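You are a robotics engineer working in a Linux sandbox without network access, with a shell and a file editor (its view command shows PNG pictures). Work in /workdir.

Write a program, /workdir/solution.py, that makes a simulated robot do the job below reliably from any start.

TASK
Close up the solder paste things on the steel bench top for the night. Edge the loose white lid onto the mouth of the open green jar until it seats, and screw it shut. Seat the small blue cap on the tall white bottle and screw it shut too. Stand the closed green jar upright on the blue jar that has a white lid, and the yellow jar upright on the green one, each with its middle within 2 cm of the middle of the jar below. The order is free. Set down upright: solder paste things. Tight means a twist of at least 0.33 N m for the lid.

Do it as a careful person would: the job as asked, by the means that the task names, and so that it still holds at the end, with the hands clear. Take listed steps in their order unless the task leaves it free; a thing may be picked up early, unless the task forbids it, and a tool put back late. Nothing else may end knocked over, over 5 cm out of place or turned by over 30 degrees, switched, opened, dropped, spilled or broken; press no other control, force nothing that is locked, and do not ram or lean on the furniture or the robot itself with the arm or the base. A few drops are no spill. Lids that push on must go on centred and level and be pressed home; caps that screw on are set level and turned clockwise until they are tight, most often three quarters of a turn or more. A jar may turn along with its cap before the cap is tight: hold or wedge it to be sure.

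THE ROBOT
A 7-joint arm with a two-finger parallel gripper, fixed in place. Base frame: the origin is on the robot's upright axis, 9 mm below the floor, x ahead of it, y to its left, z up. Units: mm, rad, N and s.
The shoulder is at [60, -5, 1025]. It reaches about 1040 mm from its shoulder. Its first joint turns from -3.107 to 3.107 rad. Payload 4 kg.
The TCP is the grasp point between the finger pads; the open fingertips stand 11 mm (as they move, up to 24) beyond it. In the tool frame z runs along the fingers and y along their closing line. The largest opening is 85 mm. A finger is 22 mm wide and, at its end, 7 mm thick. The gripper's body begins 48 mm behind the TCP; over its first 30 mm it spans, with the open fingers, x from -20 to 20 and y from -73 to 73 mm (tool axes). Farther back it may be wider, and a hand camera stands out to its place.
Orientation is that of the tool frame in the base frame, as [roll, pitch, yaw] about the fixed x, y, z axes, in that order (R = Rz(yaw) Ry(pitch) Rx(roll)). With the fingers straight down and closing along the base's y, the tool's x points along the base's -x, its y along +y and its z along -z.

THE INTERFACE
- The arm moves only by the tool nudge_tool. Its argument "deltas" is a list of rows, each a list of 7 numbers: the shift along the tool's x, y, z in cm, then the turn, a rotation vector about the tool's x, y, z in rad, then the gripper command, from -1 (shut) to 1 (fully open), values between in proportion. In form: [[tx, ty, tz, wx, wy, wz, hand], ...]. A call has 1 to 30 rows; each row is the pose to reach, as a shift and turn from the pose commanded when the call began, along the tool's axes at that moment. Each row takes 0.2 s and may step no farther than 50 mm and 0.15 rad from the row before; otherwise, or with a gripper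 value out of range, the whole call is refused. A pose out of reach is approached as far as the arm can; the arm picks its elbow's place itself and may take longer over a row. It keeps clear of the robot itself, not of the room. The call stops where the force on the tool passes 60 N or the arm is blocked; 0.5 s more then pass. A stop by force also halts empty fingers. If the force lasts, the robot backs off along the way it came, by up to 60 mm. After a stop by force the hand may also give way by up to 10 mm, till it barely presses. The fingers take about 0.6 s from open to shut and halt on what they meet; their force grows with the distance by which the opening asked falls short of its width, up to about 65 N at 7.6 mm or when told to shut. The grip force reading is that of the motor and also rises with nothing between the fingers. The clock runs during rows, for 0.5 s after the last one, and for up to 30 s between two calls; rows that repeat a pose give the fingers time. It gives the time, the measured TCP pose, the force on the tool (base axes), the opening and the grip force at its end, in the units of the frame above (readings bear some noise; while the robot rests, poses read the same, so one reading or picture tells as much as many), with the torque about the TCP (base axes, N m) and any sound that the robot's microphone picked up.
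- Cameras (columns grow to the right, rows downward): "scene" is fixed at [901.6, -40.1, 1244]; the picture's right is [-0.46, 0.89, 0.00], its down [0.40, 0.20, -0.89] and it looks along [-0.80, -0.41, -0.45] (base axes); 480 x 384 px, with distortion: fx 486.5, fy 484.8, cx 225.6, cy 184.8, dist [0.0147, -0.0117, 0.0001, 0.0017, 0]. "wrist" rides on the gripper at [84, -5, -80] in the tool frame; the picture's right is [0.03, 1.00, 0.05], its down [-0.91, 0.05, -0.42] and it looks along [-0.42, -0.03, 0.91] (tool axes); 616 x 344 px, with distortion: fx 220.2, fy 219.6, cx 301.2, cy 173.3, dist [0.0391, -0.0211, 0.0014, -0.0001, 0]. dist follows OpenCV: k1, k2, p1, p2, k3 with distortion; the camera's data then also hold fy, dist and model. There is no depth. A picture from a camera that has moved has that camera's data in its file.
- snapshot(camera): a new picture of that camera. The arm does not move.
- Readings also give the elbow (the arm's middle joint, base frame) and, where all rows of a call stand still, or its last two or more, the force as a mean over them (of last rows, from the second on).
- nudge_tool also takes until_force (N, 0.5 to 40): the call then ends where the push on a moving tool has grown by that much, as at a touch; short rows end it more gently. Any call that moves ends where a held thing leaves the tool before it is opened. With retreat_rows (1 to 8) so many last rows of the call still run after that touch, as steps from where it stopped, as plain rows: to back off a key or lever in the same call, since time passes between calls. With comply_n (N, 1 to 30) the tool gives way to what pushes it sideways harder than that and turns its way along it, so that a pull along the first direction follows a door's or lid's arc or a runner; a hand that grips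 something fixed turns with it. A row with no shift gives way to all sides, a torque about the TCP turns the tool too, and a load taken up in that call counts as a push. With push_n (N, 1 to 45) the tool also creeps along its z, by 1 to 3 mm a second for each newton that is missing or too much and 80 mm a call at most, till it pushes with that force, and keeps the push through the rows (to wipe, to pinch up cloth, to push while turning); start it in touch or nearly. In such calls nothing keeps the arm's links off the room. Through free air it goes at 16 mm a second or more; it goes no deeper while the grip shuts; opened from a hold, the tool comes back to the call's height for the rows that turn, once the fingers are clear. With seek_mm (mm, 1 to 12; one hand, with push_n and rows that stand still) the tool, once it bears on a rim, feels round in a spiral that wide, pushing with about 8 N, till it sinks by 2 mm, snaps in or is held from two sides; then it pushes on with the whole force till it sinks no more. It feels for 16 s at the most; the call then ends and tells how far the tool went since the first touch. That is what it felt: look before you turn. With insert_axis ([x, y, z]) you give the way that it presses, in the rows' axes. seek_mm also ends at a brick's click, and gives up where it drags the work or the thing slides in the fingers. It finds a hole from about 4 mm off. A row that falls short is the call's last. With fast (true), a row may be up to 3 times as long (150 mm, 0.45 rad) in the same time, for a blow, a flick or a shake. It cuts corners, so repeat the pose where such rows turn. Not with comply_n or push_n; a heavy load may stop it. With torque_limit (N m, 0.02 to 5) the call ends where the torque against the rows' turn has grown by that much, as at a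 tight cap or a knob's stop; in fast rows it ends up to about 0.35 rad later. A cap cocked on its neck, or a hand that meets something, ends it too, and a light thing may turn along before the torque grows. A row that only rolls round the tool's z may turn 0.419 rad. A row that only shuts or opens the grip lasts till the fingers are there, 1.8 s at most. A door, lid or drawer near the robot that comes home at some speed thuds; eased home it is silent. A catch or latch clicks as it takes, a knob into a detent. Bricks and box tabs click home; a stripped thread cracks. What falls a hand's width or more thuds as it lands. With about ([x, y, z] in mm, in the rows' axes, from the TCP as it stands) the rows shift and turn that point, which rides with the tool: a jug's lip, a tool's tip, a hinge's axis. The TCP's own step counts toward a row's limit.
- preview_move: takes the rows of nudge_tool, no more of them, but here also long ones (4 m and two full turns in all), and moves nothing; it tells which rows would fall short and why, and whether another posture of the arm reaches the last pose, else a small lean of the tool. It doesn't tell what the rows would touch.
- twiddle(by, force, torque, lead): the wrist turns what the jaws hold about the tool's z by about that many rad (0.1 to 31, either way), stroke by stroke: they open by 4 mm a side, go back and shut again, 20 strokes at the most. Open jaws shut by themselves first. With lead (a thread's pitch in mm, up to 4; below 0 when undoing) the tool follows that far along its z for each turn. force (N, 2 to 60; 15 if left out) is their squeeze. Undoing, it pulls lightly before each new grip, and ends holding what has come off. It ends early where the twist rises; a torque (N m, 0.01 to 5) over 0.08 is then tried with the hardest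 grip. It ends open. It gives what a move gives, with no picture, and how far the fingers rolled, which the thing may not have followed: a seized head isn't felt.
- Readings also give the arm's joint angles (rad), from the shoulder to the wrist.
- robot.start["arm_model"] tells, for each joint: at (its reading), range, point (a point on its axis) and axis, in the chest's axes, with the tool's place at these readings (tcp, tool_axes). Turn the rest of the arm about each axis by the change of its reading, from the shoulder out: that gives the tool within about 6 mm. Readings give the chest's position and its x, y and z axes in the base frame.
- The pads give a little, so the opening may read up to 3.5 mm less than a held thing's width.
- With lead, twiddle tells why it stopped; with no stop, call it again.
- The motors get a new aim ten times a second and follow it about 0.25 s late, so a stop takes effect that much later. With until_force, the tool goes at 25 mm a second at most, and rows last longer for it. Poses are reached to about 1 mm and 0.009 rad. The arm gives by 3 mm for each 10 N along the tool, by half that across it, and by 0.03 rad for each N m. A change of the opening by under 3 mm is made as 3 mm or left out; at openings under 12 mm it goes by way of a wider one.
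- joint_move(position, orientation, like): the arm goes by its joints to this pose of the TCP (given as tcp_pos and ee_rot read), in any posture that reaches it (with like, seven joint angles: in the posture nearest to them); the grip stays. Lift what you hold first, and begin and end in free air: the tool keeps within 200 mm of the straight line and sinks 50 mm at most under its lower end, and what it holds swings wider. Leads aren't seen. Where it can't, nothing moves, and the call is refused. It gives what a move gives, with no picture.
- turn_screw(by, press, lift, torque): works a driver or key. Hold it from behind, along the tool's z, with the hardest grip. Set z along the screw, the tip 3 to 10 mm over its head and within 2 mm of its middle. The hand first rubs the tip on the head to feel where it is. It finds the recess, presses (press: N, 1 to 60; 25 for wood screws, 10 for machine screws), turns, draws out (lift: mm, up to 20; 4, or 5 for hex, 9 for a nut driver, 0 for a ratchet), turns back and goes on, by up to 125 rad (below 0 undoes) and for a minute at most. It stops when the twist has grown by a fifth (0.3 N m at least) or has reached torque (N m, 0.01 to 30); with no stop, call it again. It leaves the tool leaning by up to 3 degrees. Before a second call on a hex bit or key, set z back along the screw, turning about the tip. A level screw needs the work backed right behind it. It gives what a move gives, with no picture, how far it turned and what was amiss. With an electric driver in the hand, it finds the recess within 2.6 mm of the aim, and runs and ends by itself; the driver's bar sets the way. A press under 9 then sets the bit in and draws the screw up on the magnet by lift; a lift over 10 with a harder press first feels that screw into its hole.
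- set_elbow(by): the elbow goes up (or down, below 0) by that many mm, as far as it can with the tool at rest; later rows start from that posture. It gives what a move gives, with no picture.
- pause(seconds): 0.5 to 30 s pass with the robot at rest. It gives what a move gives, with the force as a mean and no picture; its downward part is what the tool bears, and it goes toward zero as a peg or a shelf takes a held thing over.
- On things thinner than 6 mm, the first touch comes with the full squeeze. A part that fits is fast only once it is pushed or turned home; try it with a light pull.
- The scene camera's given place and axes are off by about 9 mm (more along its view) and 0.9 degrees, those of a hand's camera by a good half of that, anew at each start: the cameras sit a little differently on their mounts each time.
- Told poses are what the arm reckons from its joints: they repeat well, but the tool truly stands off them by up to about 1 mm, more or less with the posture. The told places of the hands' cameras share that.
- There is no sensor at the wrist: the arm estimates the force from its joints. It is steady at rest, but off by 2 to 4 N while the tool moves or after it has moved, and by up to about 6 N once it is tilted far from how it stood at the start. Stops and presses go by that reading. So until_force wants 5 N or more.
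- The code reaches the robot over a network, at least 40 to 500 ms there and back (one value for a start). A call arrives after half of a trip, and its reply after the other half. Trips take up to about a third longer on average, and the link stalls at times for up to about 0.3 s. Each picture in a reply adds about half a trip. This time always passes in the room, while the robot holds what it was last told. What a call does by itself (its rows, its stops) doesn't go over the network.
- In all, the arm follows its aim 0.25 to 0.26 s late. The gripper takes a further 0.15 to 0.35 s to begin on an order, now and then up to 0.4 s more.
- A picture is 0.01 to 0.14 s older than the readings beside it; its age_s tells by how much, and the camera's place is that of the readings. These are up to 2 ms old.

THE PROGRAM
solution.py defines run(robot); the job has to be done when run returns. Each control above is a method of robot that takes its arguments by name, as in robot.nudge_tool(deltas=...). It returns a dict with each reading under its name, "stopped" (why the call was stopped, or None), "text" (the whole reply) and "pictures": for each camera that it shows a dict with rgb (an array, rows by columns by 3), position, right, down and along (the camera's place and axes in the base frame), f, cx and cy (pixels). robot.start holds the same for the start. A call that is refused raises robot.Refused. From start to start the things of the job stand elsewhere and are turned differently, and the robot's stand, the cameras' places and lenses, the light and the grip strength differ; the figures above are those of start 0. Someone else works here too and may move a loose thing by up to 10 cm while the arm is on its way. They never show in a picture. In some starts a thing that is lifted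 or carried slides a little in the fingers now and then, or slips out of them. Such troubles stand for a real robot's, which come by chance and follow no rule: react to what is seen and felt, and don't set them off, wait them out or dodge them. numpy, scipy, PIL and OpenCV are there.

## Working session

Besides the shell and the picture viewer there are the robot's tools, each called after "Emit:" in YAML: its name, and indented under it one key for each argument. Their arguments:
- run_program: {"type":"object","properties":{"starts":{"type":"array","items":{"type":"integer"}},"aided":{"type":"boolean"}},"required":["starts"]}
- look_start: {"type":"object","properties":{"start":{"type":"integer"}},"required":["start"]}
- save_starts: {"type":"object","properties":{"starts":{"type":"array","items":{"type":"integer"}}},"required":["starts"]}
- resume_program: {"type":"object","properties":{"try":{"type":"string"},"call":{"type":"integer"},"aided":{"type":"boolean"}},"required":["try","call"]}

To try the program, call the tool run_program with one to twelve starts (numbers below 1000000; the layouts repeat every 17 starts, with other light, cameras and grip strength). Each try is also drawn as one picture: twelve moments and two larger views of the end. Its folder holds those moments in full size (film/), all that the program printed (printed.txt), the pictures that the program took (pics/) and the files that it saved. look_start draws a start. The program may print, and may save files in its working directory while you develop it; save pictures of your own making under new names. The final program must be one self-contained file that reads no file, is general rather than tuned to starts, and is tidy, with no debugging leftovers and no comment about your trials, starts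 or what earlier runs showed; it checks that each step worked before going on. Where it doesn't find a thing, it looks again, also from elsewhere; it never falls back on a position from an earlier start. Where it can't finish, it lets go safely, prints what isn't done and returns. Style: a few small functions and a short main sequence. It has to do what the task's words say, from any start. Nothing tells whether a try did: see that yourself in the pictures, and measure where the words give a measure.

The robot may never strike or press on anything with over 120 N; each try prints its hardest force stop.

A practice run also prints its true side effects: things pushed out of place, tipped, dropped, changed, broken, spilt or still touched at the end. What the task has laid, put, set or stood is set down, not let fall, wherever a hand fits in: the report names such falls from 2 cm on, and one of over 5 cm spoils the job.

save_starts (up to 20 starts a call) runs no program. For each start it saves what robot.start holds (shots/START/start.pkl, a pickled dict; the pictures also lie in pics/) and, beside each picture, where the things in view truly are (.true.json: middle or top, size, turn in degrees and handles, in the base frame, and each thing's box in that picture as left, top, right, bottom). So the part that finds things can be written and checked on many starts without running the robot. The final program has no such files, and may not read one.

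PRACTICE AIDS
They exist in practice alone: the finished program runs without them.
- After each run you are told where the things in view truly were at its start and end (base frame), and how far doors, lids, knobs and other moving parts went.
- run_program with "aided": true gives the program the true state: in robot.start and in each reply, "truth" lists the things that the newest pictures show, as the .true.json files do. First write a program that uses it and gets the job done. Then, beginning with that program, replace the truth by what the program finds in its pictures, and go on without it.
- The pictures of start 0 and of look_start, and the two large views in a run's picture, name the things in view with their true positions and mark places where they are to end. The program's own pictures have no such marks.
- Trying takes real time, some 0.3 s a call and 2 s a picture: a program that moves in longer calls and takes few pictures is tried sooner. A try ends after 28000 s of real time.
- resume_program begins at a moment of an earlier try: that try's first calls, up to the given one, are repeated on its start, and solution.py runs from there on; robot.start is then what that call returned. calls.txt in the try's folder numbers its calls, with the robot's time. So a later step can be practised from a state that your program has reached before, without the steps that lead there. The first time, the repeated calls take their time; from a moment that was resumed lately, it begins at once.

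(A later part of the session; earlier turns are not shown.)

```bash
cd /workdir; cat dev/sol.py
```

```text
"""Cap the bottle, close the green jar, and stack the green and yellow jars on the blue one.

A pose is (x, y, z, yaw, tilt, lean). At zero angles the fingers point down and the camera is on
the side away from the robot; tilt tips the hand sideways, lean tips it about the closing line.
"""
import itertools

import cv2
import numpy as np
from scipy.optimize import least_squares
from scipy.spatial import cKDTree
from scipy.spatial.transform import Rotation

SHOULDER = np.array([60., -5., 1025.])
UPPER_ARM, FOREARM, HAND_LENGTH, REACH = 421, 314, 310, 720
FINGERS_DOWN = Rotation.from_euler('x', np.pi)
FINGER = np.array([[13, 38, 14], [13, 53, 14], [-13, 38, 14], [22, 78, -40], [22, 35, -48], [-22, 10, -48]])
UP = np.array([0., 0., 1.])
CIRCLE = np.array([[np.cos(a), np.sin(a), 0] for a in np.arange(48) * np.pi / 24])
YAWS = np.linspace(-2.75, 2.75, 45)
LEANS = np.linspace(-.6, .6, 9)
QUARTER_TURN = (.56, -1.01)   # leans that keep the hand and its camera off the bench
NOMINAL_BENCH = 792           # all sizes scale with the bench's height
MARGIN = 25                   # room wanted around the hand
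STROKE = 1.5                  # turn between two grips on a lid or cap
TIGHT = .33

# Height, radius of the top, radius of the body, radius and depth of the grip, and the colours of
# some circles on the thing, as (radius, depth under the top, colour, percentage that shows it).
SHAPES = {
    'yellow jar': (75, 27.6, 33, 32, 40, [(18, 0, 'white', 75), (33, 22, 'yellow', 12)]),
    'blue jar': (75, 27.6, 33, 32, 40, [(18, 0, 'white', 75), (33, 22, 'blue', 12)]),
    'green jar': (75, 27.6, 33, 32, 40, [(18, 0, 'white', 75), (33, 22, 'green', 12)]),
    'open jar': (71.5, 23.5, 33, 24.6, 12, [(22, 6, 'green', 75)]),
    'bottle': (200, 15.5, 46, 16.7, 18, [(36, 45, 'white', 75), (18, 24, 'blue', 12)]),
    'capped bottle': (204, 19.8, 46, 19.8, 18, [(12, 0, 'blue', 75), (36, 49, 'white', 75)]),
    'cap': (21.8, 19.8, 20, 19.8, 18, [(12, 0, 'blue', 75)]),
    'lid': (14.8, 27.6, 28, 27.6, 11.5, [(18, 0, 'white', 75)]),
}
SEAT_DEPTH = {'lid': 8, 'cap': 15}
CLOSED = {'open jar': 'green jar', 'bottle': 'capped bottle'}


class Trouble(Exception):
    """A step did not work out, and may be tried again."""


class Surprise(Trouble):
    """The things are not where they were thought to be."""


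class DeadEnd(Trouble):
    """Trying again will not help."""


class Thing:
    """A round thing; foot is the point that it stands on, and axis the way from its bottom to its top."""

    def __init__(self, name, bench):
        self.scale, self.foot, self.axis, self.in_doubt = bench / NOMINAL_BENCH, bench * UP, UP, False
        self.become(name)

    def become(self, name):
        self.name, (*sizes, self.colours) = name, SHAPES[name]
        self.height, self.radius, self.girth, self.waist, self.grip_depth = self.scale * np.array(sizes)
        self.grip_height = self.height - self.grip_depth + fingertip(2 * self.waist)

    @property
    def top(self):
        return self.foot + self.height * UP

    @property
    def middle_height(self):
        return self.height / 2 if abs(self.axis[2]) > .5 else self.girth


# ---------------------------------------------------------------- seeing

class View:
    """A wrist picture in logarithmic, white-balanced tones, and its projection."""

    def __init__(self, picture, pose, mount):
        self.picture, self.tool = picture, axes(pose)
        self.lens = np.array([[picture['f'], 0, picture['cx']], [0, picture['fy'], picture['cy']], [0, 0, 1]])
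        rgb = np.float32(picture['rgb'])
        maps = cv2.initUndistortRectifyMap(self.lens, np.array(picture['dist']), None, self.lens,
                                           rgb.shape[1::-1], cv2.CV_32F)
        tone = np.log(cv2.remap(rgb, *maps, cv2.INTER_CUBIC, borderMode=cv2.BORDER_REPLICATE).clip(0) + 25)
        self.tone = tone - np.median(tone - tone.mean(2, keepdims=True), (0, 1)) - np.median(tone)
        self.edges = edge_field(self.tone, 2.5)
        self.remount(mount)
        self.clear = np.ones(rgb.shape[:2], np.uint8)
        for side in (-1, 1):
            outline = self.pixel(pose[:3] + self.tool.apply(FINGER * [1, side, 1]))
            cv2.fillConvexPoly(self.clear, cv2.convexHull(np.int32(outline)), 0)

    def remount(self, mount):
        """Correct the camera's told place by a shift and a turn in the tool's axes."""
        turn = Rotation.from_rotvec(self.tool.apply(mount[3:]))
        self.eye = np.float32(self.picture['position'] + self.tool.apply(mount[:3]))
        self.matrix = np.float32(self.lens @ turn.apply([self.picture[k] for k in ('right', 'down', 'along')]))

    def pixel(self, points):
        ray = (points - self.eye) @ self.matrix.T
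        return np.float32(ray[..., :2] / np.maximum(ray[..., 2:], .01))

    def sample(self, image, points):
        return cv2.remap(image, self.pixel(points), None, cv2.INTER_LINEAR)

    def rings(self, middle, reach, step, radii):
        """For each radius, how much of a circle shows around each place of a level grid about middle."""
        border = int(max(radii) / step) + 3
        cells = round(reach / step) + border
        plane = self.matrix @ np.c_[[step, 0, 0], [0, step, 0], middle - self.eye - cells * step * (1 - UP)]
        warp = dict(M=plane, dsize=(2 * cells + 1,) * 2, flags=cv2.WARP_INVERSE_MAP | cv2.INTER_CUBIC)
        tone = cv2.warpPerspective(self.tone, borderMode=cv2.BORDER_REPLICATE, **warp)
        cos, sin = cv2.split(edge_field(tone, step)) * cv2.warpPerspective(self.clear, **warp)
        y, x = step * (np.indices((2 * border + 1,) * 2) - border)
        kernels = [np.exp(2j * np.arctan2(y, x) - ((np.hypot(x, y) - r) / step) ** 2) for r in radii]
        scores = [(cv2.filter2D(cos, -1, k.real) + cv2.filter2D(sin, -1, k.imag)) / abs(k).sum() for k in kernels]
        return np.float32(scores)[:, border:-border, border:-border]


def edge_field(tone, step):
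    """Cosine and sine of twice the edge's angle at each pixel, fading where it is faint or beside a stronger one."""
    gx, gy = (cv2.Sobel(tone, -1, *order, scale=1 / 8) for order in ((1, 0), (0, 1)))
    xx, yy, xy = (cv2.transform(a, np.ones((1, 3))) for a in (gx * gx, gy * gy, gx * gy))
    contrast = cv2.dilate(xx + yy, None, iterations=int(1.7 / step)) + 4e-5 * step
    return np.dstack([xx - yy, 2 * xy]) / contrast[..., None]


def peak(scores, step):
    """The best score of a grid, its cell, and its offset from the grid's middle."""
    _, score, _, cell = cv2.minMaxLoc(scores)
    return score, cell, step * np.r_[np.subtract(cell, len(scores) // 2), 0]


def strength(tone, colour):
    """How strongly each tone has the colour."""
    r, g, b = np.moveaxis(tone, -1, 0)
    return {'white': tone.min(-1) - 2 * np.ptp(tone, axis=-1) + .4, 'yellow': np.minimum(r, g) - b,
            'blue': np.minimum(b - r, 3 * (b - g)), 'green': np.minimum(g - r, 2 * (g - b))}[colour]


def shows_colour(views, top, scale, radius, depth, colour, share):
    """Whether a circle on a thing with this top has the colour in most views."""
    depths = depth + np.arange(-6, 7, 2) * (depth > 0)
    points = top + scale * (radius * CIRCLE - depths[:, None, None] * UP)
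    strengths = []
    for view in views:
        in_view = view.sample(view.clear, points).all(0)
        if in_view.mean() > .6:
            around = strength(view.sample(view.tone, points[:, in_view]), colour).max(0)
            strengths.append(np.percentile(around, 100 - share))
    return bool(strengths) and np.median(strengths) > .07


def search(views, thing, bench, others):
    """Score, foot and axis of the likeliest place for the thing to stand on the bench, clear of the others."""
    middle, step = np.r_[SHOULDER[:2], bench + thing.height], 2.5
    scores = [cv2.dilate(view.rings(middle, 850, step, [thing.radius])[0], None) for view in views]
    scores = cv2.blur(np.sort(scores, axis=0)[-4:].mean(0), (3, 3))
    while scores.max() > .55:
        score, cell, offset = peak(scores, step)
        cv2.circle(scores, cell, 14, 0, -1)
        top = middle + offset
        if (all(distance(top, other.top) > other.girth + 10 for other in others)
                and all(shows_colour(views, top, thing.scale, *circle) for circle in thing.colours)):
            return score, top - thing.height * UP, UP
    return 0, None, None


def outline_fit(view, thing, middles, axis):
    """How well the picture's edges follow the thing's outline, with its middle at each of these places."""
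    side = [(along * thing.height, thing.radius if along > .2 else thing.girth, 0) for along in np.linspace(-.5, .5, 7)]
    arc, end = CIRCLE[4:24:4, [2, 0, 1]], [thing.height / 2, 0, 0]
    corners = [*side, *(end + thing.radius * arc), *np.multiply(side, [1, -1, 1])[::-1], *-(end + thing.girth * arc)]
    rays = middles - view.eye
    across = np.cross(axis, rays) / np.linalg.norm(np.cross(axis, rays), axis=1, keepdims=True)
    frames = np.stack([axis + 0 * rays, across, np.sign(rays @ axis)[:, None] * np.cross(axis, across)], 1)
    points = np.float32([*corners, side[0]] @ frames + middles[:, None])
    pieces = np.diff(view.pixel(points) @ [1, 1j])
    edges = view.sample(view.edges, (points[:, 1:] + points[:, :-1]) / 2) @ [1, -1j]
    return -(edges * pieces ** 2 / (abs(pieces) + .01)).real.sum(1) / abs(pieces).sum(1)


def search_fallen(views, thing, bench, columns):
    """Score, foot and axis of the likeliest place for the thing to lie on its side or upside down."""
    feet = np.r_[thing.foot[:2], bench] + 4 * np.dstack(np.meshgrid(*[range(-90, 91)] * 2, 0))
    tints = [strength(view.sample(view.tone, feet + thing.girth * UP), thing.colours[-1][2]) for view in views]
    feet = feet[cv2.dilate(np.sort(tints, axis=0)[-4], None, iterations=int(thing.girth / 4)) > .15]
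    for column in columns:
        feet = feet[distance(feet, column) > column[3] + 10]
    best = 0, None, None
    for axis in (*CIRCLE, -UP) if len(feet) else ():
        middles = feet + (thing.height / 2 if axis[2] else thing.girth) * UP
        scores = np.sort([outline_fit(view, thing, middles, axis) for view in views], axis=0)[-4:].mean(0)
        if scores.max() > max(best[0], .6):
            best = scores.max(), feet[scores.argmax()], axis
    return best


def pinpoint(view, thing, reach=18):
    """The middle of the thing's top rim, or None if that isn't within reach of where it is expected."""
    step = .4
    scores = view.rings(thing.top, reach, step, thing.radius + np.arange(-2.8, 3.3, step))
    _, (column, row), offset = peak((scores.clip(0) ** 4).sum(0), step)
    return thing.top + offset if scores[:, row, column].max() > .28 else None


def rim_rise(view, top, radius):
    """How far above top the rim of a held thing is; in doubt, the lesser distance."""
    view.clear[:] = 1   # the fingers don't hide what is between them
    rises = np.arange(-24, 25)
    scores = [view.rings(top + rise * UP, 1, 1, [radius - 1, radius, radius + 1]).max() for rise in rises]
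    return rises[np.argmax(scores - .002 * abs(rises))]


def edge_points(views):
    """Points in space on the edges that each view shares with the views before and after it."""
    features, found = [], []
    for view in views:
        soft = cv2.GaussianBlur(view.tone, (0, 0), 1.2)
        grey = soft.mean(2) + 5
        layers = [grey, 2 * (soft[..., 0] - soft[..., 1]), *np.gradient(4 * grey)]
        features.append(np.dstack(layers) * view.clear[..., None])
    depths = 1 / np.linspace(1 / 140, 1 / 900, 200, dtype=np.float32)
    for i in range(1, len(views) - 1):
        edges = cv2.Canny(*(np.int16(100 * features[i][..., k]) for k in (3, 2)), 6, 10, L2gradient=True)
        pixels = np.argwhere(edges * cv2.erode(views[i].clear, None, iterations=2))
        rows, columns = pixels[::1 + len(pixels) // 30000].T
        wanted = features[i][rows, columns, None]
        rays = np.float32(np.c_[columns, rows, np.ones(len(rows))]) @ np.linalg.inv(views[i].matrix).T
        points = views[i].eye + rays[:, None] * depths[:, None]
        misfit = sum(np.linalg.norm(views[j].sample(features[j], points) - wanted, axis=2) for j in (i - 1, i + 1))
        misfit /= .1 + np.linalg.norm(wanted[..., 2:], axis=2)
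        best = misfit.argmin(1)
        rival = np.where(abs(np.arange(len(depths)) - best[:, None]) > 4, misfit, np.inf).min(1)
        sure = misfit.min(1) < np.minimum(1, rival / 1.5)
        found.append(points[sure, best[sure]])
    return np.vstack(found)


def furniture(views, things, bench):
    """What stands on the bench besides the things, as columns (x, y, top, radius)."""
    points = edge_points(views)
    points = points[(points[:, 2] > bench + 15) & (distance(points, SHOULDER) < 900)]
    for thing in things:
        points = points[(distance(points, thing.top) > thing.girth + 18) | (points[:, 2] > thing.top[2] + 30)]
    points = points[cKDTree(points).query(points, 7)[0][:, -1] < 10]
    cells = np.unique(np.round(points[:, :2] / 8), axis=0) * 8
    around = cKDTree(points[:, :2]).query_ball_point(cells, 40)
    columns = [[*cell, points[near, 2].max(), 0] for cell, near in zip(cells, around) if len(near) > 25]
    return np.reshape(columns, (-1, 4))


def fit_mount(views, thing):
    """Fit the camera's error on its mount to views of a thing of known height; returns it and the misfits."""
    marks = [(view, pinpoint(view, thing)) for view in views]
    marks = [(view, view.pixel(top)) for view, top in marks if top is not None]
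    usual = np.array([4, 4, 6, .008, .008, .008])

    def misfit(guess):
        for view, _ in marks:
            view.remount(usual * guess[:6])
        top = thing.top + [*guess[6:], 0]
        return np.r_[np.ravel([view.pixel(top) - pixel for view, pixel in marks]), .2 * guess[:6]]

    def slope(guess):
        return np.array([misfit(guess + .1 * e) - misfit(guess - .1 * e) for e in np.eye(8)]).T / .2

    fit = least_squares(misfit, np.zeros(8), slope, loss='soft_l1', f_scale=.5)
    for view in views:
        view.remount(usual * fit.x[:6])
    return usual * fit.x[:6], np.abs(fit.fun[:-6]).reshape(-1, 2).max(1)


# ---------------------------------------------------------------- moving

def distance(a, b):
    """Distance seen from above."""
    return np.hypot(a[..., 0] - b[..., 0], a[..., 1] - b[..., 1])


def length(route):
    """Length of a way through poses, with turns counted at the camera's radius."""
    return np.linalg.norm(np.diff(route, axis=0) * [1, 1, 1, 100, 100, 100], axis=1).sum()


def bearing(point):
    return np.arctan2(point[..., 1] - SHOULDER[1], point[..., 0] - SHOULDER[0])


def axes(pose):
    angles = np.stack([bearing(pose) + pose[..., 3], pose[..., 4], pose[..., 5]], -1)
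    return Rotation.from_euler('ZXY', angles) * FINGERS_DOWN


def shifted(pose, shift):
    """The pose moved along the tool's own axes, without turning."""
    moved = np.array(pose, float)
    moved[..., :3] += axes(pose).apply(shift)
< truncated lines 304-557 >
...king down on it."""
        for _ in range(3):
            view = self.look_down_on(thing)
            top = pinpoint(view, thing)
            if top is None or not shows_colour([view], top, thing.scale, *thing.colours[0]):
                break
            correction, thing.foot[:2] = distance(top, thing.top), top[:2]
            if correction < 8:
                return
        thing.in_doubt = True
        raise Surprise(f'the {thing.name} is not standing where it was')


# ---------------------------------------------------------------- handling

class Worker(Scout):
    """The arm at work."""

    def access(self, thing, poses, width, gap):
        """The risk of each pose for gripping the thing, and of coming at it from this gap."""
        return sum(self.risk(stage, width + 20, thing) for stage in (poses, shifted(poses, -gap * UP)))

    def best_hold(self, thing, foot, lean):
        """Cost and pose of the best way to hold the thing while it stands at foot."""
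        poses = fan(foot + (thing.grip_height + 6 * abs(lean)) * UP, lean=lean)
        cost = self.access(thing, poses, 2 * thing.waist, thing.grip_depth + 20)
        cost += 3 * abs(YAWS - self.pose[3]) + 10 * np.cos(YAWS) + 50 * abs(lean)
        return cost.min(), poses[cost.argmin()]

    def best_stroke(self, vessel, foot, closure):
        """Cost and first pose of the best stroke for screwing the closure on the vessel at foot."""
        poses = fan(foot + (vessel.height - SEAT_DEPTH[closure.name] * vessel.scale + closure.grip_height) * UP)
        cost = self.risk(poses, 2 * closure.waist + 20, vessel, closure) + 10 * (1 + np.cos(YAWS))
        cost += 100 * overreach(raised(poses, 30))
        count = round(STROKE / (YAWS[1] - YAWS[0]))
        worst = np.lib.stride_tricks.sliding_window_view(cost, count + 1).max(1)
        return worst.min(), poses[worst.argmin() + count]

    def best_tipping(self, thing, foot):
        """Cost and yaw of the best way to tip a thing that lies at foot; the wrist is best swung sideways."""
        cost = sum(self.access(thing, athwart(thing, foot, YAWS, lean), 65, 80) for lean in (0, *QUARTER_TURN))
        cost += 100 * np.cos(YAWS) ** 2
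        return cost.min(), YAWS[cost.argmin()]

    def free_spot(self, thing, plan):
        """A near place with room for the thing and for the plan, amid the things' places and so on the bench."""
        mixes = np.random.default_rng(0).dirichlet([.5] * len(self.homes), 300) @ self.homes
        spots = np.r_[thing.foot[:2], self.bench] + np.linspace(0, 1, 300)[:, None] * (mixes - thing.foot) * (1 - UP)
        columns = self.obstacles(thing)
        gaps = (distance(spots[:, None], columns) - columns[:, 3]).min(1) - thing.girth
        cost = (40 - gaps).clip(0) ** 2 + .1 * distance(spots, thing.foot) + [plan(spot)[0] for spot in spots]
        return spots[cost.argmin()]

    def approach(self, pose, width, gap):
        """Open the fingers for a thing of this width, and go to this gap before the pose."""
        self.grip(width + 20)
        self.travel(shifted(pose, -gap * UP))
        self.settle(shifted(pose, -gap * UP))

    def grasp(self, thing, pose, width):
        """Go on to the pose, grip the thing and lift it."""
        if self.move(pose, until_force=8):
            raise Surprise(f'the hand met something on its way to the {thing.name}')
        self.settle(pose)
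        self.grip(width - 7)
        self.held, self.hold = thing, pose
        self.check_grip()
        self.move(raised(pose, 25))
        self.check_grip()

    def pick(self, thing, destination, leans=LEANS):
        """Take the thing, with a lean that suits both its place and its destination."""
        self.locate(thing)
        ends = (thing.foot, destination)
        lean = min(leans, key=lambda lean: sum(self.best_hold(thing, foot, lean)[0] for foot in ends))
        pose = self.best_hold(thing, thing.foot, lean)[1]
        self.approach(pose, 2 * thing.waist, thing.grip_depth + 20)
        if thing.foot[2] < self.bench + 5 and pinpoint(self.look(), thing, 3) is None:
            raise Trouble(f'the {thing.name} is not under the hand')
        self.grasp(thing, pose, 2 * thing.waist)

    def lower(self, pose, clearance):
        """Lower the load from this far above the pose till it bears."""
        self.settle(raised(pose, clearance))
        touched = self.move(raised(pose, -28), until_force=8)
        self.check_grip()
        if not touched:
            raise Surprise(f'there is nothing under the {self.held.name}')

    def proud(self, pose):
        """How far the load stands above its place for this pose, also if it has slid in the fingers."""
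        top = self.pose[:3] + (self.held.height - self.held.grip_height) * UP
        return self.pose[2] - pose[2] + rim_rise(self.look(), top, self.held.radius)

    def set_down(self, foot):
        """Stand the load at foot, and let go once it bears there."""
        pose = self.best_hold(self.held, foot, self.hold[5])[1]
        self.travel(raised(pose, 25))
        self.lower(pose, 25)
        if self.pose[2] > pose[2] + 5 and self.proud(pose) > 8:
            raise Surprise(f'something is in the way of the {self.held.name}')
        self.held.foot = np.array(foot)
        self.let_go()

    def let_go(self):
        """Open the fingers and draw them clear."""
        depth, self.held = self.held.grip_depth if self.held else 40, None
        self.grip(self.reading['grip_width'] + 20)
        self.move(shifted(self.pose, -(depth + 25) * UP))
        self.grip(85)

    def turn_over(self, thing, pose, spot, yaw, lean):
        """Take a fallen thing in this pose, and lay it on the spot with the hand at this yaw and lean."""
        self.approach(pose, 2 * thing.girth + 10, 80)
        self.grasp(thing, pose, 2 * thing.girth)
        middle = thing.foot + thing.middle_height * UP
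        axis, offset = axes(pose).inv().apply([thing.axis, middle - pose[:3]]) * [1, 0, 1]
        thing.axis = axes(np.r_[spot, yaw, 0, lean]).apply(axis)
        goal = athwart(thing, spot, [yaw], lean)[0]
        self.travel(raised(goal, 25))
        self.lower(goal, 25)
        thing.foot[:2] = shifted(self.pose, offset)[:2]
        self.let_go()

    def stand_up(self, thing):
        """Carry a fallen thing to a roomy spot, and tip it upright there by quarter turns."""
        spot = self.free_spot(thing, lambda foot: self.best_tipping(thing, foot))
        yaw = self.best_tipping(thing, spot)[1]
        poses = np.vstack([athwart(thing, thing.foot, YAWS, lean) for lean in LEANS[:-1]])
        poses = poses[abs(axes(poses).apply([0, 1, 0]) @ thing.axis) < .07]
        pose = poses[np.argmin(self.access(thing, poses, 65, 80) + 50 * abs(poses[:, 5]))]
        self.turn_over(thing, pose, spot, yaw, pose[5])
        while thing.axis[2] < .5:
            toward_camera = axes(np.r_[spot, yaw, 0, 0]).inv().apply(thing.axis)[0] > 0
            before, after = QUARTER_TURN if toward_camera else QUARTER_TURN[::-1]
            self.turn_over(thing, athwart(thing, thing.foot, [yaw], before)[0], spot, yaw, after)

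    def seat(self, vessel):
        """Edge the held closure about on the vessel's mouth till it sinks on; returns the pose there."""
        self.locate(vessel)
        depth = SEAT_DEPTH[self.held.name] * vessel.scale
        pose, clearance = self.best_stroke(vessel, vessel.foot, self.held)[1], depth + 15
        self.travel(raised(pose, clearance))
        for offset in (0 * UP, *(1.5 * CIRCLE[::8]), *(3 * CIRCLE[2::4])):
            self.lower(shifted(pose, offset), clearance)
            if self.proud(pose) < depth / 2:
                return np.r_[self.pose[:2], pose[2:]]
            clearance = self.pose[2] - pose[2] + 5
        raise Trouble(f'the {self.held.name} did not seat')

    def turn_back(self, seated):
        """Ease off, open the fingers, and turn the hand back to where the closure seated."""
        self.press(8)
        pose = np.r_[self.pose[:2], seated[2:]]
        self.grip(2 * self.held.waist + 14)
        self.move(raised(pose, 4))
        self.settle(pose)

    def clamp(self, push):
        """Grip the closure hard, and push its vessel onto the bench so that it stands the twist."""
        self.grip(0)
        self.check_grip()
        self.press(push)

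    def stroke(self, turn):
        """Turn the closure under a light push; returns how far it sank."""
        self.clamp(22)
        level = self.pose[2]
        self.nudge(np.outer(np.arange(1, 9) / 8, [0, 0, 0, 0, 0, turn]), push_n=22, torque_limit=.6)
        return level - self.pose[2]

    def tighten(self, push):
        """Turn the closure on under this push till the vessel turns along; returns the twist that takes."""
        idle, level, torques = np.mean([self.rest()['torque'][2] for _ in range(5)]), self.pose[2], []
        self.clamp(min(push, 45))
        for turn in (0, 0, .14, .14, .14, .03, .03, .03, .03):
            sink = np.clip((push - self.reading['force'][2]) / 3, -2, 3 * (self.pose[2] > level - 3))
            self.nudge([[0, 0, sink, 0, 0, turn]])
            torques.append(self.reading['torque'][2])
        return np.mean(torques[-5:]) - idle

    def screw(self, seated):
        """Screw the held closure down from the pose where it seated; returns the twist reached."""
        sunk, twist = 0, 0
        for _ in range(3):
            self.turn_back(seated)
            sunk += self.stroke(STROKE)
        if sunk < 1:
            self.stroke(-STROKE)
            raise Trouble(f'the {self.held.name} did not take the thread')
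        for push, enough in [(38, TIGHT + .22)] + [(55, TIGHT + .05)] * 4:
            self.turn_back(seated)
            twist = max(twist, self.tighten(push))
            if twist > enough:
                break
            if twist < TIGHT / 2:
                self.turn_back(seated)
                self.stroke(STROKE)
        self.press(8)
        return twist


# ---------------------------------------------------------------- the job

def take_stock(worker):
    """Find the bench's height, the things and the furniture."""
    views = worker.sweep()
    heights = np.arange(.88, 1.13, .0125) * NOMINAL_BENCH
    worker.identify(views, max(heights, key=lambda z: search(views, Thing('yellow jar', z), z, [])[0]))
    jar = min(worker.things[:2], key=lambda jar: distance(jar.foot, SHOULDER))
    worker.calibrate(jar, views)
    worker.identify(views, jar.top[2] / (1 + SHAPES[jar.name][0] / NOMINAL_BENCH))


def make_room(worker, thing, plan):
    """Move the thing if the plan for it is too cramped or too far off where it stands."""
    if plan(thing.foot)[0] > 150:
        spot = worker.free_spot(thing, plan)
        worker.pick(thing, spot)
        worker.set_down(spot)


def close(worker, vessel, closure):
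    """Seat the closure on the vessel and screw it tight."""
    if closure.foot[2] < worker.bench + 5:
        worker.locate(vessel)
        make_room(worker, vessel, lambda foot: worker.best_stroke(vessel, foot, closure))
        make_room(worker, closure, lambda foot: worker.best_hold(closure, foot, 0))
    worker.pick(closure, vessel.top, leans=[0])
    twist = worker.screw(worker.seat(vessel))
    vessel.foot[:2] = worker.pose[:2]
    vessel.become(CLOSED[vessel.name])
    worker.things.remove(closure)
    worker.let_go()
    print(f'The {closure.name} is screwed on with about {twist:.2f} N m.')
    if twist < TIGHT:
        print(f'Not done: getting the {closure.name} tight.')


def stack(worker, upper, lower):
    """Stand one jar on another; from then on the two count as one thing."""
    worker.pick(upper, lower.top)
    worker.locate(lower)
    worker.set_down(lower.top)
    worker.locate(upper)
    offset = distance(upper.top, lower.top)
    if offset > 10:
        raise Trouble(f'the {upper.name} stands {offset:.0f} mm off the middle')
    worker.things.remove(lower)
    upper.foot[2], upper.height = worker.bench, upper.height + lower.height
    print(f'The {upper.name} stands on the {lower.name}, {offset:.0f} mm off its middle.')


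def free_hand(worker):
    """Put down whatever is held: on a free spot if one can be reached, else on what is below."""
    for _ in range(3):
        if not worker.held:
            break
        spot = worker.free_spot(worker.held, lambda foot: worker.best_hold(worker.held, foot, worker.hold[5]))
        try:
            worker.move(raised(worker.pose, 30))
            return worker.set_down(spot)
        except Trouble:
            worker.columns = np.vstack([worker.columns, [*spot, 0]])
    if worker.held:
        worker.move(raised(worker.pose, worker.bench - worker.pose[2]), until_force=8)
    worker.let_go()


def look_around(worker, things):
    """Look all over the bench till those of the things that are in doubt are found."""
    for _ in range(2):
        found = worker.find_all(worker.sweep())
        missing = [thing.name for thing in things if thing.in_doubt and thing not in found]
        if not missing:
            return
    raise DeadEnd(f'the {missing[0]} is nowhere to be seen')


def put_right(worker, thing):
    """See that a thing that may have fallen is upright; a lid or cap that feels hollow is not."""
    if thing.axis[2] < .5:
        worker.stand_up(thing)
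    worker.locate(thing)
    if thing.name in SEAT_DEPTH and worker.feel_top(thing, 10) < worker.bench + thing.height - 6:
        thing.axis = -UP
        raise Trouble(f'the {thing.name} is upside down')
    thing.in_doubt = False


def attempt(worker, step, *things):
    """Do a step, putting things right and starting over after trouble; says whether it got done."""
    surprised = False
    for _ in range(10):
        try:
            if things and surprised:
                look_around(worker, things)
            for thing in things:
                if thing.in_doubt:
                    put_right(worker, thing)
            step(worker, *things)
            return True
        except (Trouble, worker.robot.Refused) as trouble:
            print(f'Trouble: {trouble}.')
            free_hand(worker)
            surprised = isinstance(trouble, Surprise)
            if isinstance(trouble, DeadEnd):
                break
    return False


def run(robot):
    worker = Worker(robot)
    capped = closed = on_blue = on_green = False
    if attempt(worker, take_stock):
        yellow, blue, green, bottle, cap, lid = worker.things
        capped = attempt(worker, close, bottle, cap)
        closed = attempt(worker, close, green, lid)
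        on_blue = closed and attempt(worker, stack, green, blue)
        on_green = on_blue and attempt(worker, stack, yellow, green)
    worker.move(raised(worker.pose, 50))
    for job, done in (('capping the bottle', capped), ('closing the green jar', closed),
                      ('standing the green jar on the blue one', on_blue),
                      ('standing the yellow jar on the green one', on_green)):
        if not done:
            print(f'Not done: {job}.')
```

```bash
cd /workdir; cat dev/wrap.py; ls runs | tail -30
```

```text
# ================= development wrapper
import pickle, sys, time, traceback, builtins
np.set_printoptions(suppress=True, precision=2, linewidth=220)
_LOG = open('log.txt', 'w'); _PICS = []; _W = {}
def log(*a): builtins.print(*a, file=_LOG, flush=True)
def print(*a): builtins.print(*a); log('##', *a)
_KEYS = ('time_s','tcp_pos','ee_rot','force','torque','grip_width','grasp_force','joint angles','elbow','chest position','chest axes')
def _where():
    f = sys._getframe(2); n = []
    while f and f.f_code.co_name not in ('run', 'attempt'):
        if f.f_code.co_name not in ('nudge', 'g', '<listcomp>', '<lambda>'): n.append(f.f_code.co_name)
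        f = f.f_back
    return '>'.join(n[::-1])
class _Proxy:
    def __init__(s, r): s.r = r; s.start = r.start; s.Refused = r.Refused; s.last = r.start; _W['truth'] = r.start.get('truth')
    def __getattr__(s, name):
        def call(**k):
            r = getattr(s.r, name)(**k); w = _where()
            if name == 'snapshot':
                _W['truth'] = r.get('truth')
                p = dict(r['pictures'][k['camera']]); p.update(reading={q: s.last[q] for q in _KEYS}, tag=w, truth=r.get('truth')); _PICS.append(p)
                if 'sweep' not in w: log('   pic', len(_PICS) - 1, w)
                for t in r.get('truth') or []:
                    if t['name'] in ('lid', 'solder paste jar', 'alcohol bottle'):
                        c = np.array(t['centre']); seen = _W.setdefault('seen', [])
                        if all(np.linalg.norm(c - q) > 2.5 for q in seen):
                            seen.append(c); rel = Rotation.from_euler('xyz', s.last['ee_rot']).inv().apply(c - s.last['tcp_pos'])
                            if len(_PICS) > 19: log('   TRUE', len(_PICS) - 1, t['name'][-6:], c, 'tilt', t['tilt'], 'rel', rel.round(1))
                return r
            s.last = r
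            extra = [l[:110] for l in r['text'].split('\n') if not l.startswith(('joints allow','stopped in','mean force')) and l.split(':')[0] not in _KEYS]
            if name != 'pause' and ('sweep' not in w or extra or r['stopped'] or name != 'nudge_tool'):
                a = Arm(s); a.reading = r
                log('t%.0f' % r['time_s'], w, len(k.get('deltas', [])), '%.1f %.1f %.1f | %.2f %.3f %.3f' % tuple(a.pose), 'F', *r['force'], 'Tz', r['torque'][2], 'w', r['grip_width'], 'g', r['grasp_force'], 'q7 %.2f' % r['joint angles'][6], 'ez %.0f' % r['elbow'][2], str(r['stopped'] or '')[:60], *extra)
            return r
        return call
def _true(top):
    T = [t for t in _W.get('truth') or [] if 'foot_top_z' in t and abs(t['foot_top_z'][1] - top[2]) < 25]
    if not T: return ''
    t = min(T, key=lambda t: distance(np.array(t['centre']), top))
    return 'err %s' % (top - [*t['centre'][:2], t['foot_top_z'][1]])
def _spy(name, show):
    f = globals()[name]
    def g(*a, **k):
        r = f(*a, **k); show(r, *a); return r
    globals()[name] = g
_spy('pinpoint', lambda r, v, t, *a: 'fit_mount' in _where() or log('   pinpoint', t.name, t.top, None if r is None else r - t.top, '' if r is None else _true(r)))
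_spy('fit_mount', lambda r, *a: (_W.__setitem__('mount', r[0]), log('   mount', r[0][:3], r[0][3:] * 1000, r[1])))
_spy('search', lambda r, v, t, *a: r[0] and log('   search', t.name, '%.2f' % r[0], r[1], _true(r[1] + t.height * UP)))
_spy('search_fallen', lambda r, v, t, *a: log('   FALLEN', t.name, *r))
_spy('furniture', lambda r, v, t, b: _W.update(columns=r, bench=b))
_spy('rim_rise', lambda r, v, top, *a: log('   rim_rise', r, _true(top + r * UP)))
def _spym(name):
    f = getattr(Worker, name)
    def g(s, *a, **k):
        r = f(s, *a, **k); log('   RES', name, [x for x in a if np.isscalar(x)], np.round(r, 2)); return r
    setattr(Worker, name, g)
for _n in ('proud', 'stroke', 'tighten', 'free_spot', 'feel_top'): _spym(_n)
_run = run
def run(robot):
    t = time.time()
    try: _run(_Proxy(robot))
    except Exception: log(traceback.format_exc()); raise
    finally:
        log('real', time.time() - t, 'cpu', time.process_time()); pickle.dump(dict(pics=_PICS, columns=_W.get('columns'), mount=_W.get('mount'), bench=_W.get('bench')), open('pics.pkl', 'wb'))
016_start20
016_start21
016_start22
016_start23
016_start25
016_start27
016_start28
016_start30
016_start32
017_start12
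017_start17
017_start22
017_start23
017_start28
017_start30
018_start1
018_start3
018_start9
019_start12
019_start17
019_start22
019_start28
019_start30
019_start37
019_start38
019_start41
019_start42
019_start43
019_start48
019_start50
```

```bash
cd /workdir; sed -n 300,562p dev/sol.py
```

```text
    """The pose moved along the tool's own axes, without turning."""
    moved = np.array(pose, float)
    moved[..., :3] += axes(pose).apply(shift)
    moved[..., 3] -= bearing(moved) - bearing(pose)
    return moved


def raised(pose, height):
    return pose + np.r_[height * UP, 0, 0, 0]


def fan(place, yaws=YAWS, lean=0):
    """Poses at one place, turned all ways."""
    return np.array([[*place, yaw, 0, lean] for yaw in yaws])


def athwart(thing, foot, yaws, lean):
    """Poses that hold a fallen thing with its middle between the fingertips."""
    poses = fan(foot + max(thing.middle_height, 16) * UP, yaws, lean)
    return shifted(poses, (8 - fingertip(2 * thing.girth)) * UP)


def fingertip(width):
    """How far the fingertips stand beyond the TCP at this opening."""
    return np.interp(width, [0, 32, 60, 85], [24, 23, 19, 11])


def hand_discs(width):
    """The outline of the hand and its camera, as discs (x, y, z, radius) in the tool's axes."""
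    discs = [(0, 0, -48, 45), (0, 0, -120, 45), (0, 0, -200, 50), (0, 0, -280, 55), (-40, 0, -95, 24), (80, 0, -60, 28)]
    for side in (-1, 1):
        discs += [(0, side * (width / 2 + 2), fingertip(width), 12), (0, side * (width / 2 + 14), -15, 18),
                  (0, side * 50, -55, 22), (62, side * 25, -150, 28)]
    return discs


def overreach(poses):
    """Roughly by how many mm the arm's length or its wrist's bend falls short of each pose."""
    along = axes(poses).apply(UP)
    wrist = poses[:, :3] - HAND_LENGTH * along - SHOULDER
    span = np.linalg.norm(wrist, axis=1)
    sag = np.arccos(np.clip((span ** 2 + FOREARM ** 2 - UPPER_ARM ** 2) / (2 * span * FOREARM), -1, 1))
    bend = np.arccos((wrist * along).sum(1) / span) - sag
    return np.maximum(span - REACH, 200 * (bend - 2)).clip(0)


class Arm:
    """The robot's controls, in poses."""

    def __init__(self, robot):
        self.robot, self.reading, self.opening = robot, robot.start, 85

    @property
    def pose(self):
        place = np.array(self.reading['tcp_pos'], float)
        heading, tilt, lean = (Rotation.from_euler('xyz', self.reading['ee_rot']) * FINGERS_DOWN).as_euler('ZXY')
        return np.r_[place, (heading - bearing(place) + np.pi) % (2 * np.pi) - np.pi, tilt, lean]

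    def nudge(self, rows, **options):
        """Run rows of shifts (mm) and turns in the tool's axes; returns why they stopped, if they did."""
        deltas = np.c_[np.multiply(rows, [.1, .1, .1, 1, 1, 1]), np.full(len(rows), self.opening / 42.5 - 1)]
        self.reading = self.robot.nudge_tool(deltas=deltas.tolist(), **options)
        return self.reading['stopped']

    def rest(self):
        self.reading = self.robot.pause(seconds=.5)
        return self.reading

    def grip(self, opening):
        self.opening = min(opening, 85)
        self.nudge(np.zeros((1, 6)))

    def press(self, force):
        """Push down with this force, giving way to all sides."""
        self.nudge(np.zeros((8, 6)), push_n=force, comply_n=1)

    def move(self, goal, **options):
        """Go straight to the pose; returns why the arm stopped short, if it did."""
        for _ in range(4):
            start = self.pose
            count = int(np.linalg.norm((goal - start)[:3]) / 30 + abs(goal - start)[3:].sum() / .14) + 1
            path, into_tool = np.linspace(start, goal, count + 1)[1:31], axes(start).inv()
            rows = np.c_[into_tool.apply(path[:, :3] - start[:3]), (into_tool * axes(path)).as_rotvec()]
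            if self.nudge(rows, **options) or count <= 30:
                break
        return self.reading['stopped']

    def settle(self, goal):
        """Correct what is left of the way to the pose."""
        for _ in range(3):
            if np.any(abs(self.pose - goal) > [.6, .6, 1, .03, .01, .01]):
                self.move(goal)
        if np.linalg.norm((self.pose - goal)[:3]) > 4:
            raise Trouble('the hand did not get to its place')

    def swing(self, goal):
        """Go to the pose by the joints, so that the elbow ends up on top."""
        posture = [float(bearing(goal)), 0, 0, 1.5, 0, 1.2, float(goal[3])]
        try:
            self.reading = self.robot.joint_move(position=goal[:3].tolist(), like=posture,
                                                 orientation=axes(goal).as_euler('xyz').tolist())
        except self.robot.Refused:
            self.move(goal)


# ---------------------------------------------------------------- getting about the bench

class Scout(Arm):
    """The arm, with what it knows of the bench."""

    def __init__(self, robot):
        super().__init__(robot)
        self.things, self.columns, self.bench, self.homes = [], np.zeros((0, 4)), None, None
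        self.held, self.hold = None, None   # what is in the fingers, and the pose in which it was taken
        self.mount, self.sides = np.zeros(6), itertools.cycle((1, -1))
        self.survey_height = min(self.pose[2] + 20, 1220)
        self.camera = axes(self.pose).inv().apply(robot.start['pictures']['wrist']['position'] - self.pose[:3])

    def look(self):
        return View(self.robot.snapshot(camera='wrist')['pictures']['wrist'], self.pose, self.mount)

    def obstacles(self, *ignored):
        """Columns (x, y, top, radius) for the furniture and the things."""
        things = [thing for thing in self.things if thing not in (self.held, *ignored)]
        return np.array([*self.columns, *([*thing.top, thing.radius] for thing in things),
                         *([*(thing.top - 15 * UP), thing.girth] for thing in things)]).reshape(-1, 4)

    def risk(self, poses, width, *ignored):
        """A cost for each pose that grows as the hand or its load gets near anything, or out of reach."""
        columns, tool, discs = self.obstacles(*ignored), axes(poses), hand_discs(min(width, 85))
        columns = columns[distance(columns, poses.mean(0)) < np.ptp(poses[:, :2], axis=0).sum() + 300]
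        if self.held and self.held not in ignored:
            discs.append((*axes(self.hold).inv().apply(-self.held.grip_height * UP), self.held.girth))
        cost = 100 * overreach(poses)
        for *offset, radius in discs:
            middle = poses[:, :3] + tool.apply(offset) - np.outer(radius * abs(poses[:, 5]), UP)
            beside = distance(middle[:, None], columns) - radius - columns[:, 3]
            gap = np.maximum(beside, middle[:, 2:] - columns[:, 2]).min(1, initial=MARGIN)
            cost += (MARGIN - gap) ** 2
        return cost

    def route(self, goal):
        """The shortest way to the pose that keeps clear: up, across, perhaps nearer the robot, and down."""
        ends, routes = np.array([self.pose, goal]), []
        inward = (SHOULDER - ends[:, :3])[:, :2] / distance(ends, SHOULDER)[:, None]
        heights = np.linspace(ends[:, 2].min(), self.survey_height, 9)
        for height, *pulls in itertools.product(heights, (0, 50, 120), (0, 50, 120)):
            vias = np.c_[ends[:, :2] + inward * np.c_[pulls], np.maximum(ends[:, 2], height), ends[:, 3:]]
            routes.append(np.array([ends[0], *vias, goal]))
        best, lowest = None, np.inf
        for route in sorted(routes, key=length):
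            if length(route) < lowest:
                legs = [np.linspace(*leg, int(length(leg) / 15) + 2)[1:] for leg in zip(route, route[1:])]
                cost = length(route) + self.risk(np.vstack(legs), self.reading['grip_width']).sum()
                best, lowest = (route, cost) if cost < lowest else (best, lowest)
        return best

    def travel(self, goal):
        """Go to the pose round the obstacles, ready to stop at a touch on the way down."""
        route = self.route(goal)
        for before, pose in zip(route, route[1:]):
            guard = {'until_force': 12} if pose[2] < before[2] - 5 else {}
            stopped = length([before, pose]) > 0 and self.move(pose, **guard)
            self.check_grip()
            if stopped:
                raise Surprise('the hand met something on its way')

    def check_grip(self):
        """If the load has gone, expect it on whatever is under the hand."""
        load, width = self.held, self.reading['grip_width']
        if load and not (self.reading['grasp_force'] > 4 and 2 * load.waist - 6 < width < 2 * load.girth + 6):
            levels = [thing.top[2] - SEAT_DEPTH.get(load.name, 0) / 2 for thing in self.things
                      if thing is not load and distance(thing.top, self.pose) < thing.radius]
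            self.held, load.in_doubt, load.foot = None, True, np.r_[self.pose[:2], max([self.bench, *levels])]
            raise Trouble(f'the {load.name} is not in the fingers')

    def sweep(self):
        """Views of the bench from a zigzag arc around the robot, with the hand the other way round each time."""
        side, views = next(self.sides), []
        angles = np.radians(np.arange(-120, 25, 8) + 8 * side)
        places = SHOULDER[:2] + np.resize([400, 460], (len(angles), 1)) * np.c_[np.cos(angles), np.sin(angles)]
        poses = [np.r_[place, self.survey_height, side * 1.57, -side * .45, 0] for place in places]
        if distance(self.pose, poses[0]) > distance(self.pose, poses[-1]):
            poses.reverse()
        if self.things:
            self.travel(min(poses, key=lambda pose: distance(pose, self.pose)))
        self.swing(poses[0])
        for pose in poses:
            self.move(pose)
            self.rest()
            views.append(self.look())
        return views

    def find_all(self, views):
        """Bring the places of the things up to date, as far as the views show them; returns those found."""
        found = []
        for thing in self.things:
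            sightings = [search(views, thing, self.bench, found)]
            if thing.in_doubt and sightings[0][0] < .7:
                sightings.append(search_fallen(views, thing, self.bench, self.obstacles(thing)))
            score, *place = max(sightings, key=lambda sighting: sighting[0])
            if score:
                thing.foot, thing.axis = place
                found.append(thing)
        return found

    def identify(self, views, bench):
        """Find the six things and the furniture on a bench of this height."""
        self.bench = bench
        self.things = [Thing(name, bench) for name in ('yellow jar', 'blue jar', 'open jar', 'bottle', 'cap', 'lid')]
        self.things = self.find_all(views)
        self.columns = furniture(views, self.things, bench)
        self.homes = np.array([thing.foot for thing in self.things])
        if len(self.things) < 6:
            raise Trouble(f'only these were found: {[thing.name for thing in self.things]}')

    def feel_top(self, thing, depth):
        """The height at which the shut fingers touch the thing's middle, down to this depth under its top."""
        poses = fan(thing.top + fingertip(0) * UP)
        pose = poses[np.argmin(self.risk(poses, 0, thing) + abs(YAWS - self.pose[3]))]
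        self.grip(0)
        self.travel(raised(pose, 26))
        self.move(raised(pose, -depth), until_force=6)
        top = self.pose[2] - fingertip(0)
        self.move(raised(pose, 26))
        self.grip(85)
        return top

    def calibrate(self, jar, far_views):
        """Feel the height of the jar, and true up the camera on it."""
        views = [self.look_down_on(jar)]
        for yaws in (YAWS[32:41], YAWS[18:27], YAWS[4:13]):
            poses = fan(jar.top + 50 * UP, yaws)
            self.travel(poses[np.argmin(self.risk(poses, 85) + abs(yaws - yaws.mean()))])
            views.append(self.look())
        top = pinpoint(views[0], jar, 25)
        if top is None:
            raise Trouble(f'the {jar.name} is not where it was seen')
        jar.foot[:2] = top[:2]
        jar.foot[2] = self.feel_top(jar, 30) - jar.height
        for _ in range(3):
            mount, misfit = fit_mount(views + far_views, jar)
        if sum(misfit < 1) < 7 or misfit[:4].max() > 1.5:
            raise Trouble(f'the views of the {jar.name} do not agree')
        self.mount = mount

    def look_down_on(self, thing):
        """A view with the camera straight above the thing."""
        poses = [fan(thing.top + height * UP, YAWS[2:-2], lean) for height in (135, 175, 215) for lean in (0, -.3, -.6)]
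        poses = shifted(np.vstack(poses), -self.camera - self.mount[:3])
        cost = poses[:, 2] + 10 * abs(poses[:, 3] - self.pose[3]) + 500 * abs(poses[:, 5])
        self.travel(poses[np.argmin(cost + self.risk(poses, self.reading['grip_width']))])
        self.rest()
        return self.look()

    def locate(self, thing):
        """Bring the thing's place up to date by looking down on it."""
        for _ in range(3):
            view = self.look_down_on(thing)
            top = pinpoint(view, thing)
            if top is None or not shows_colour([view], top, thing.scale, *thing.colours[0]):
                break
            correction, thing.foot[:2] = distance(top, thing.top), top[:2]
```

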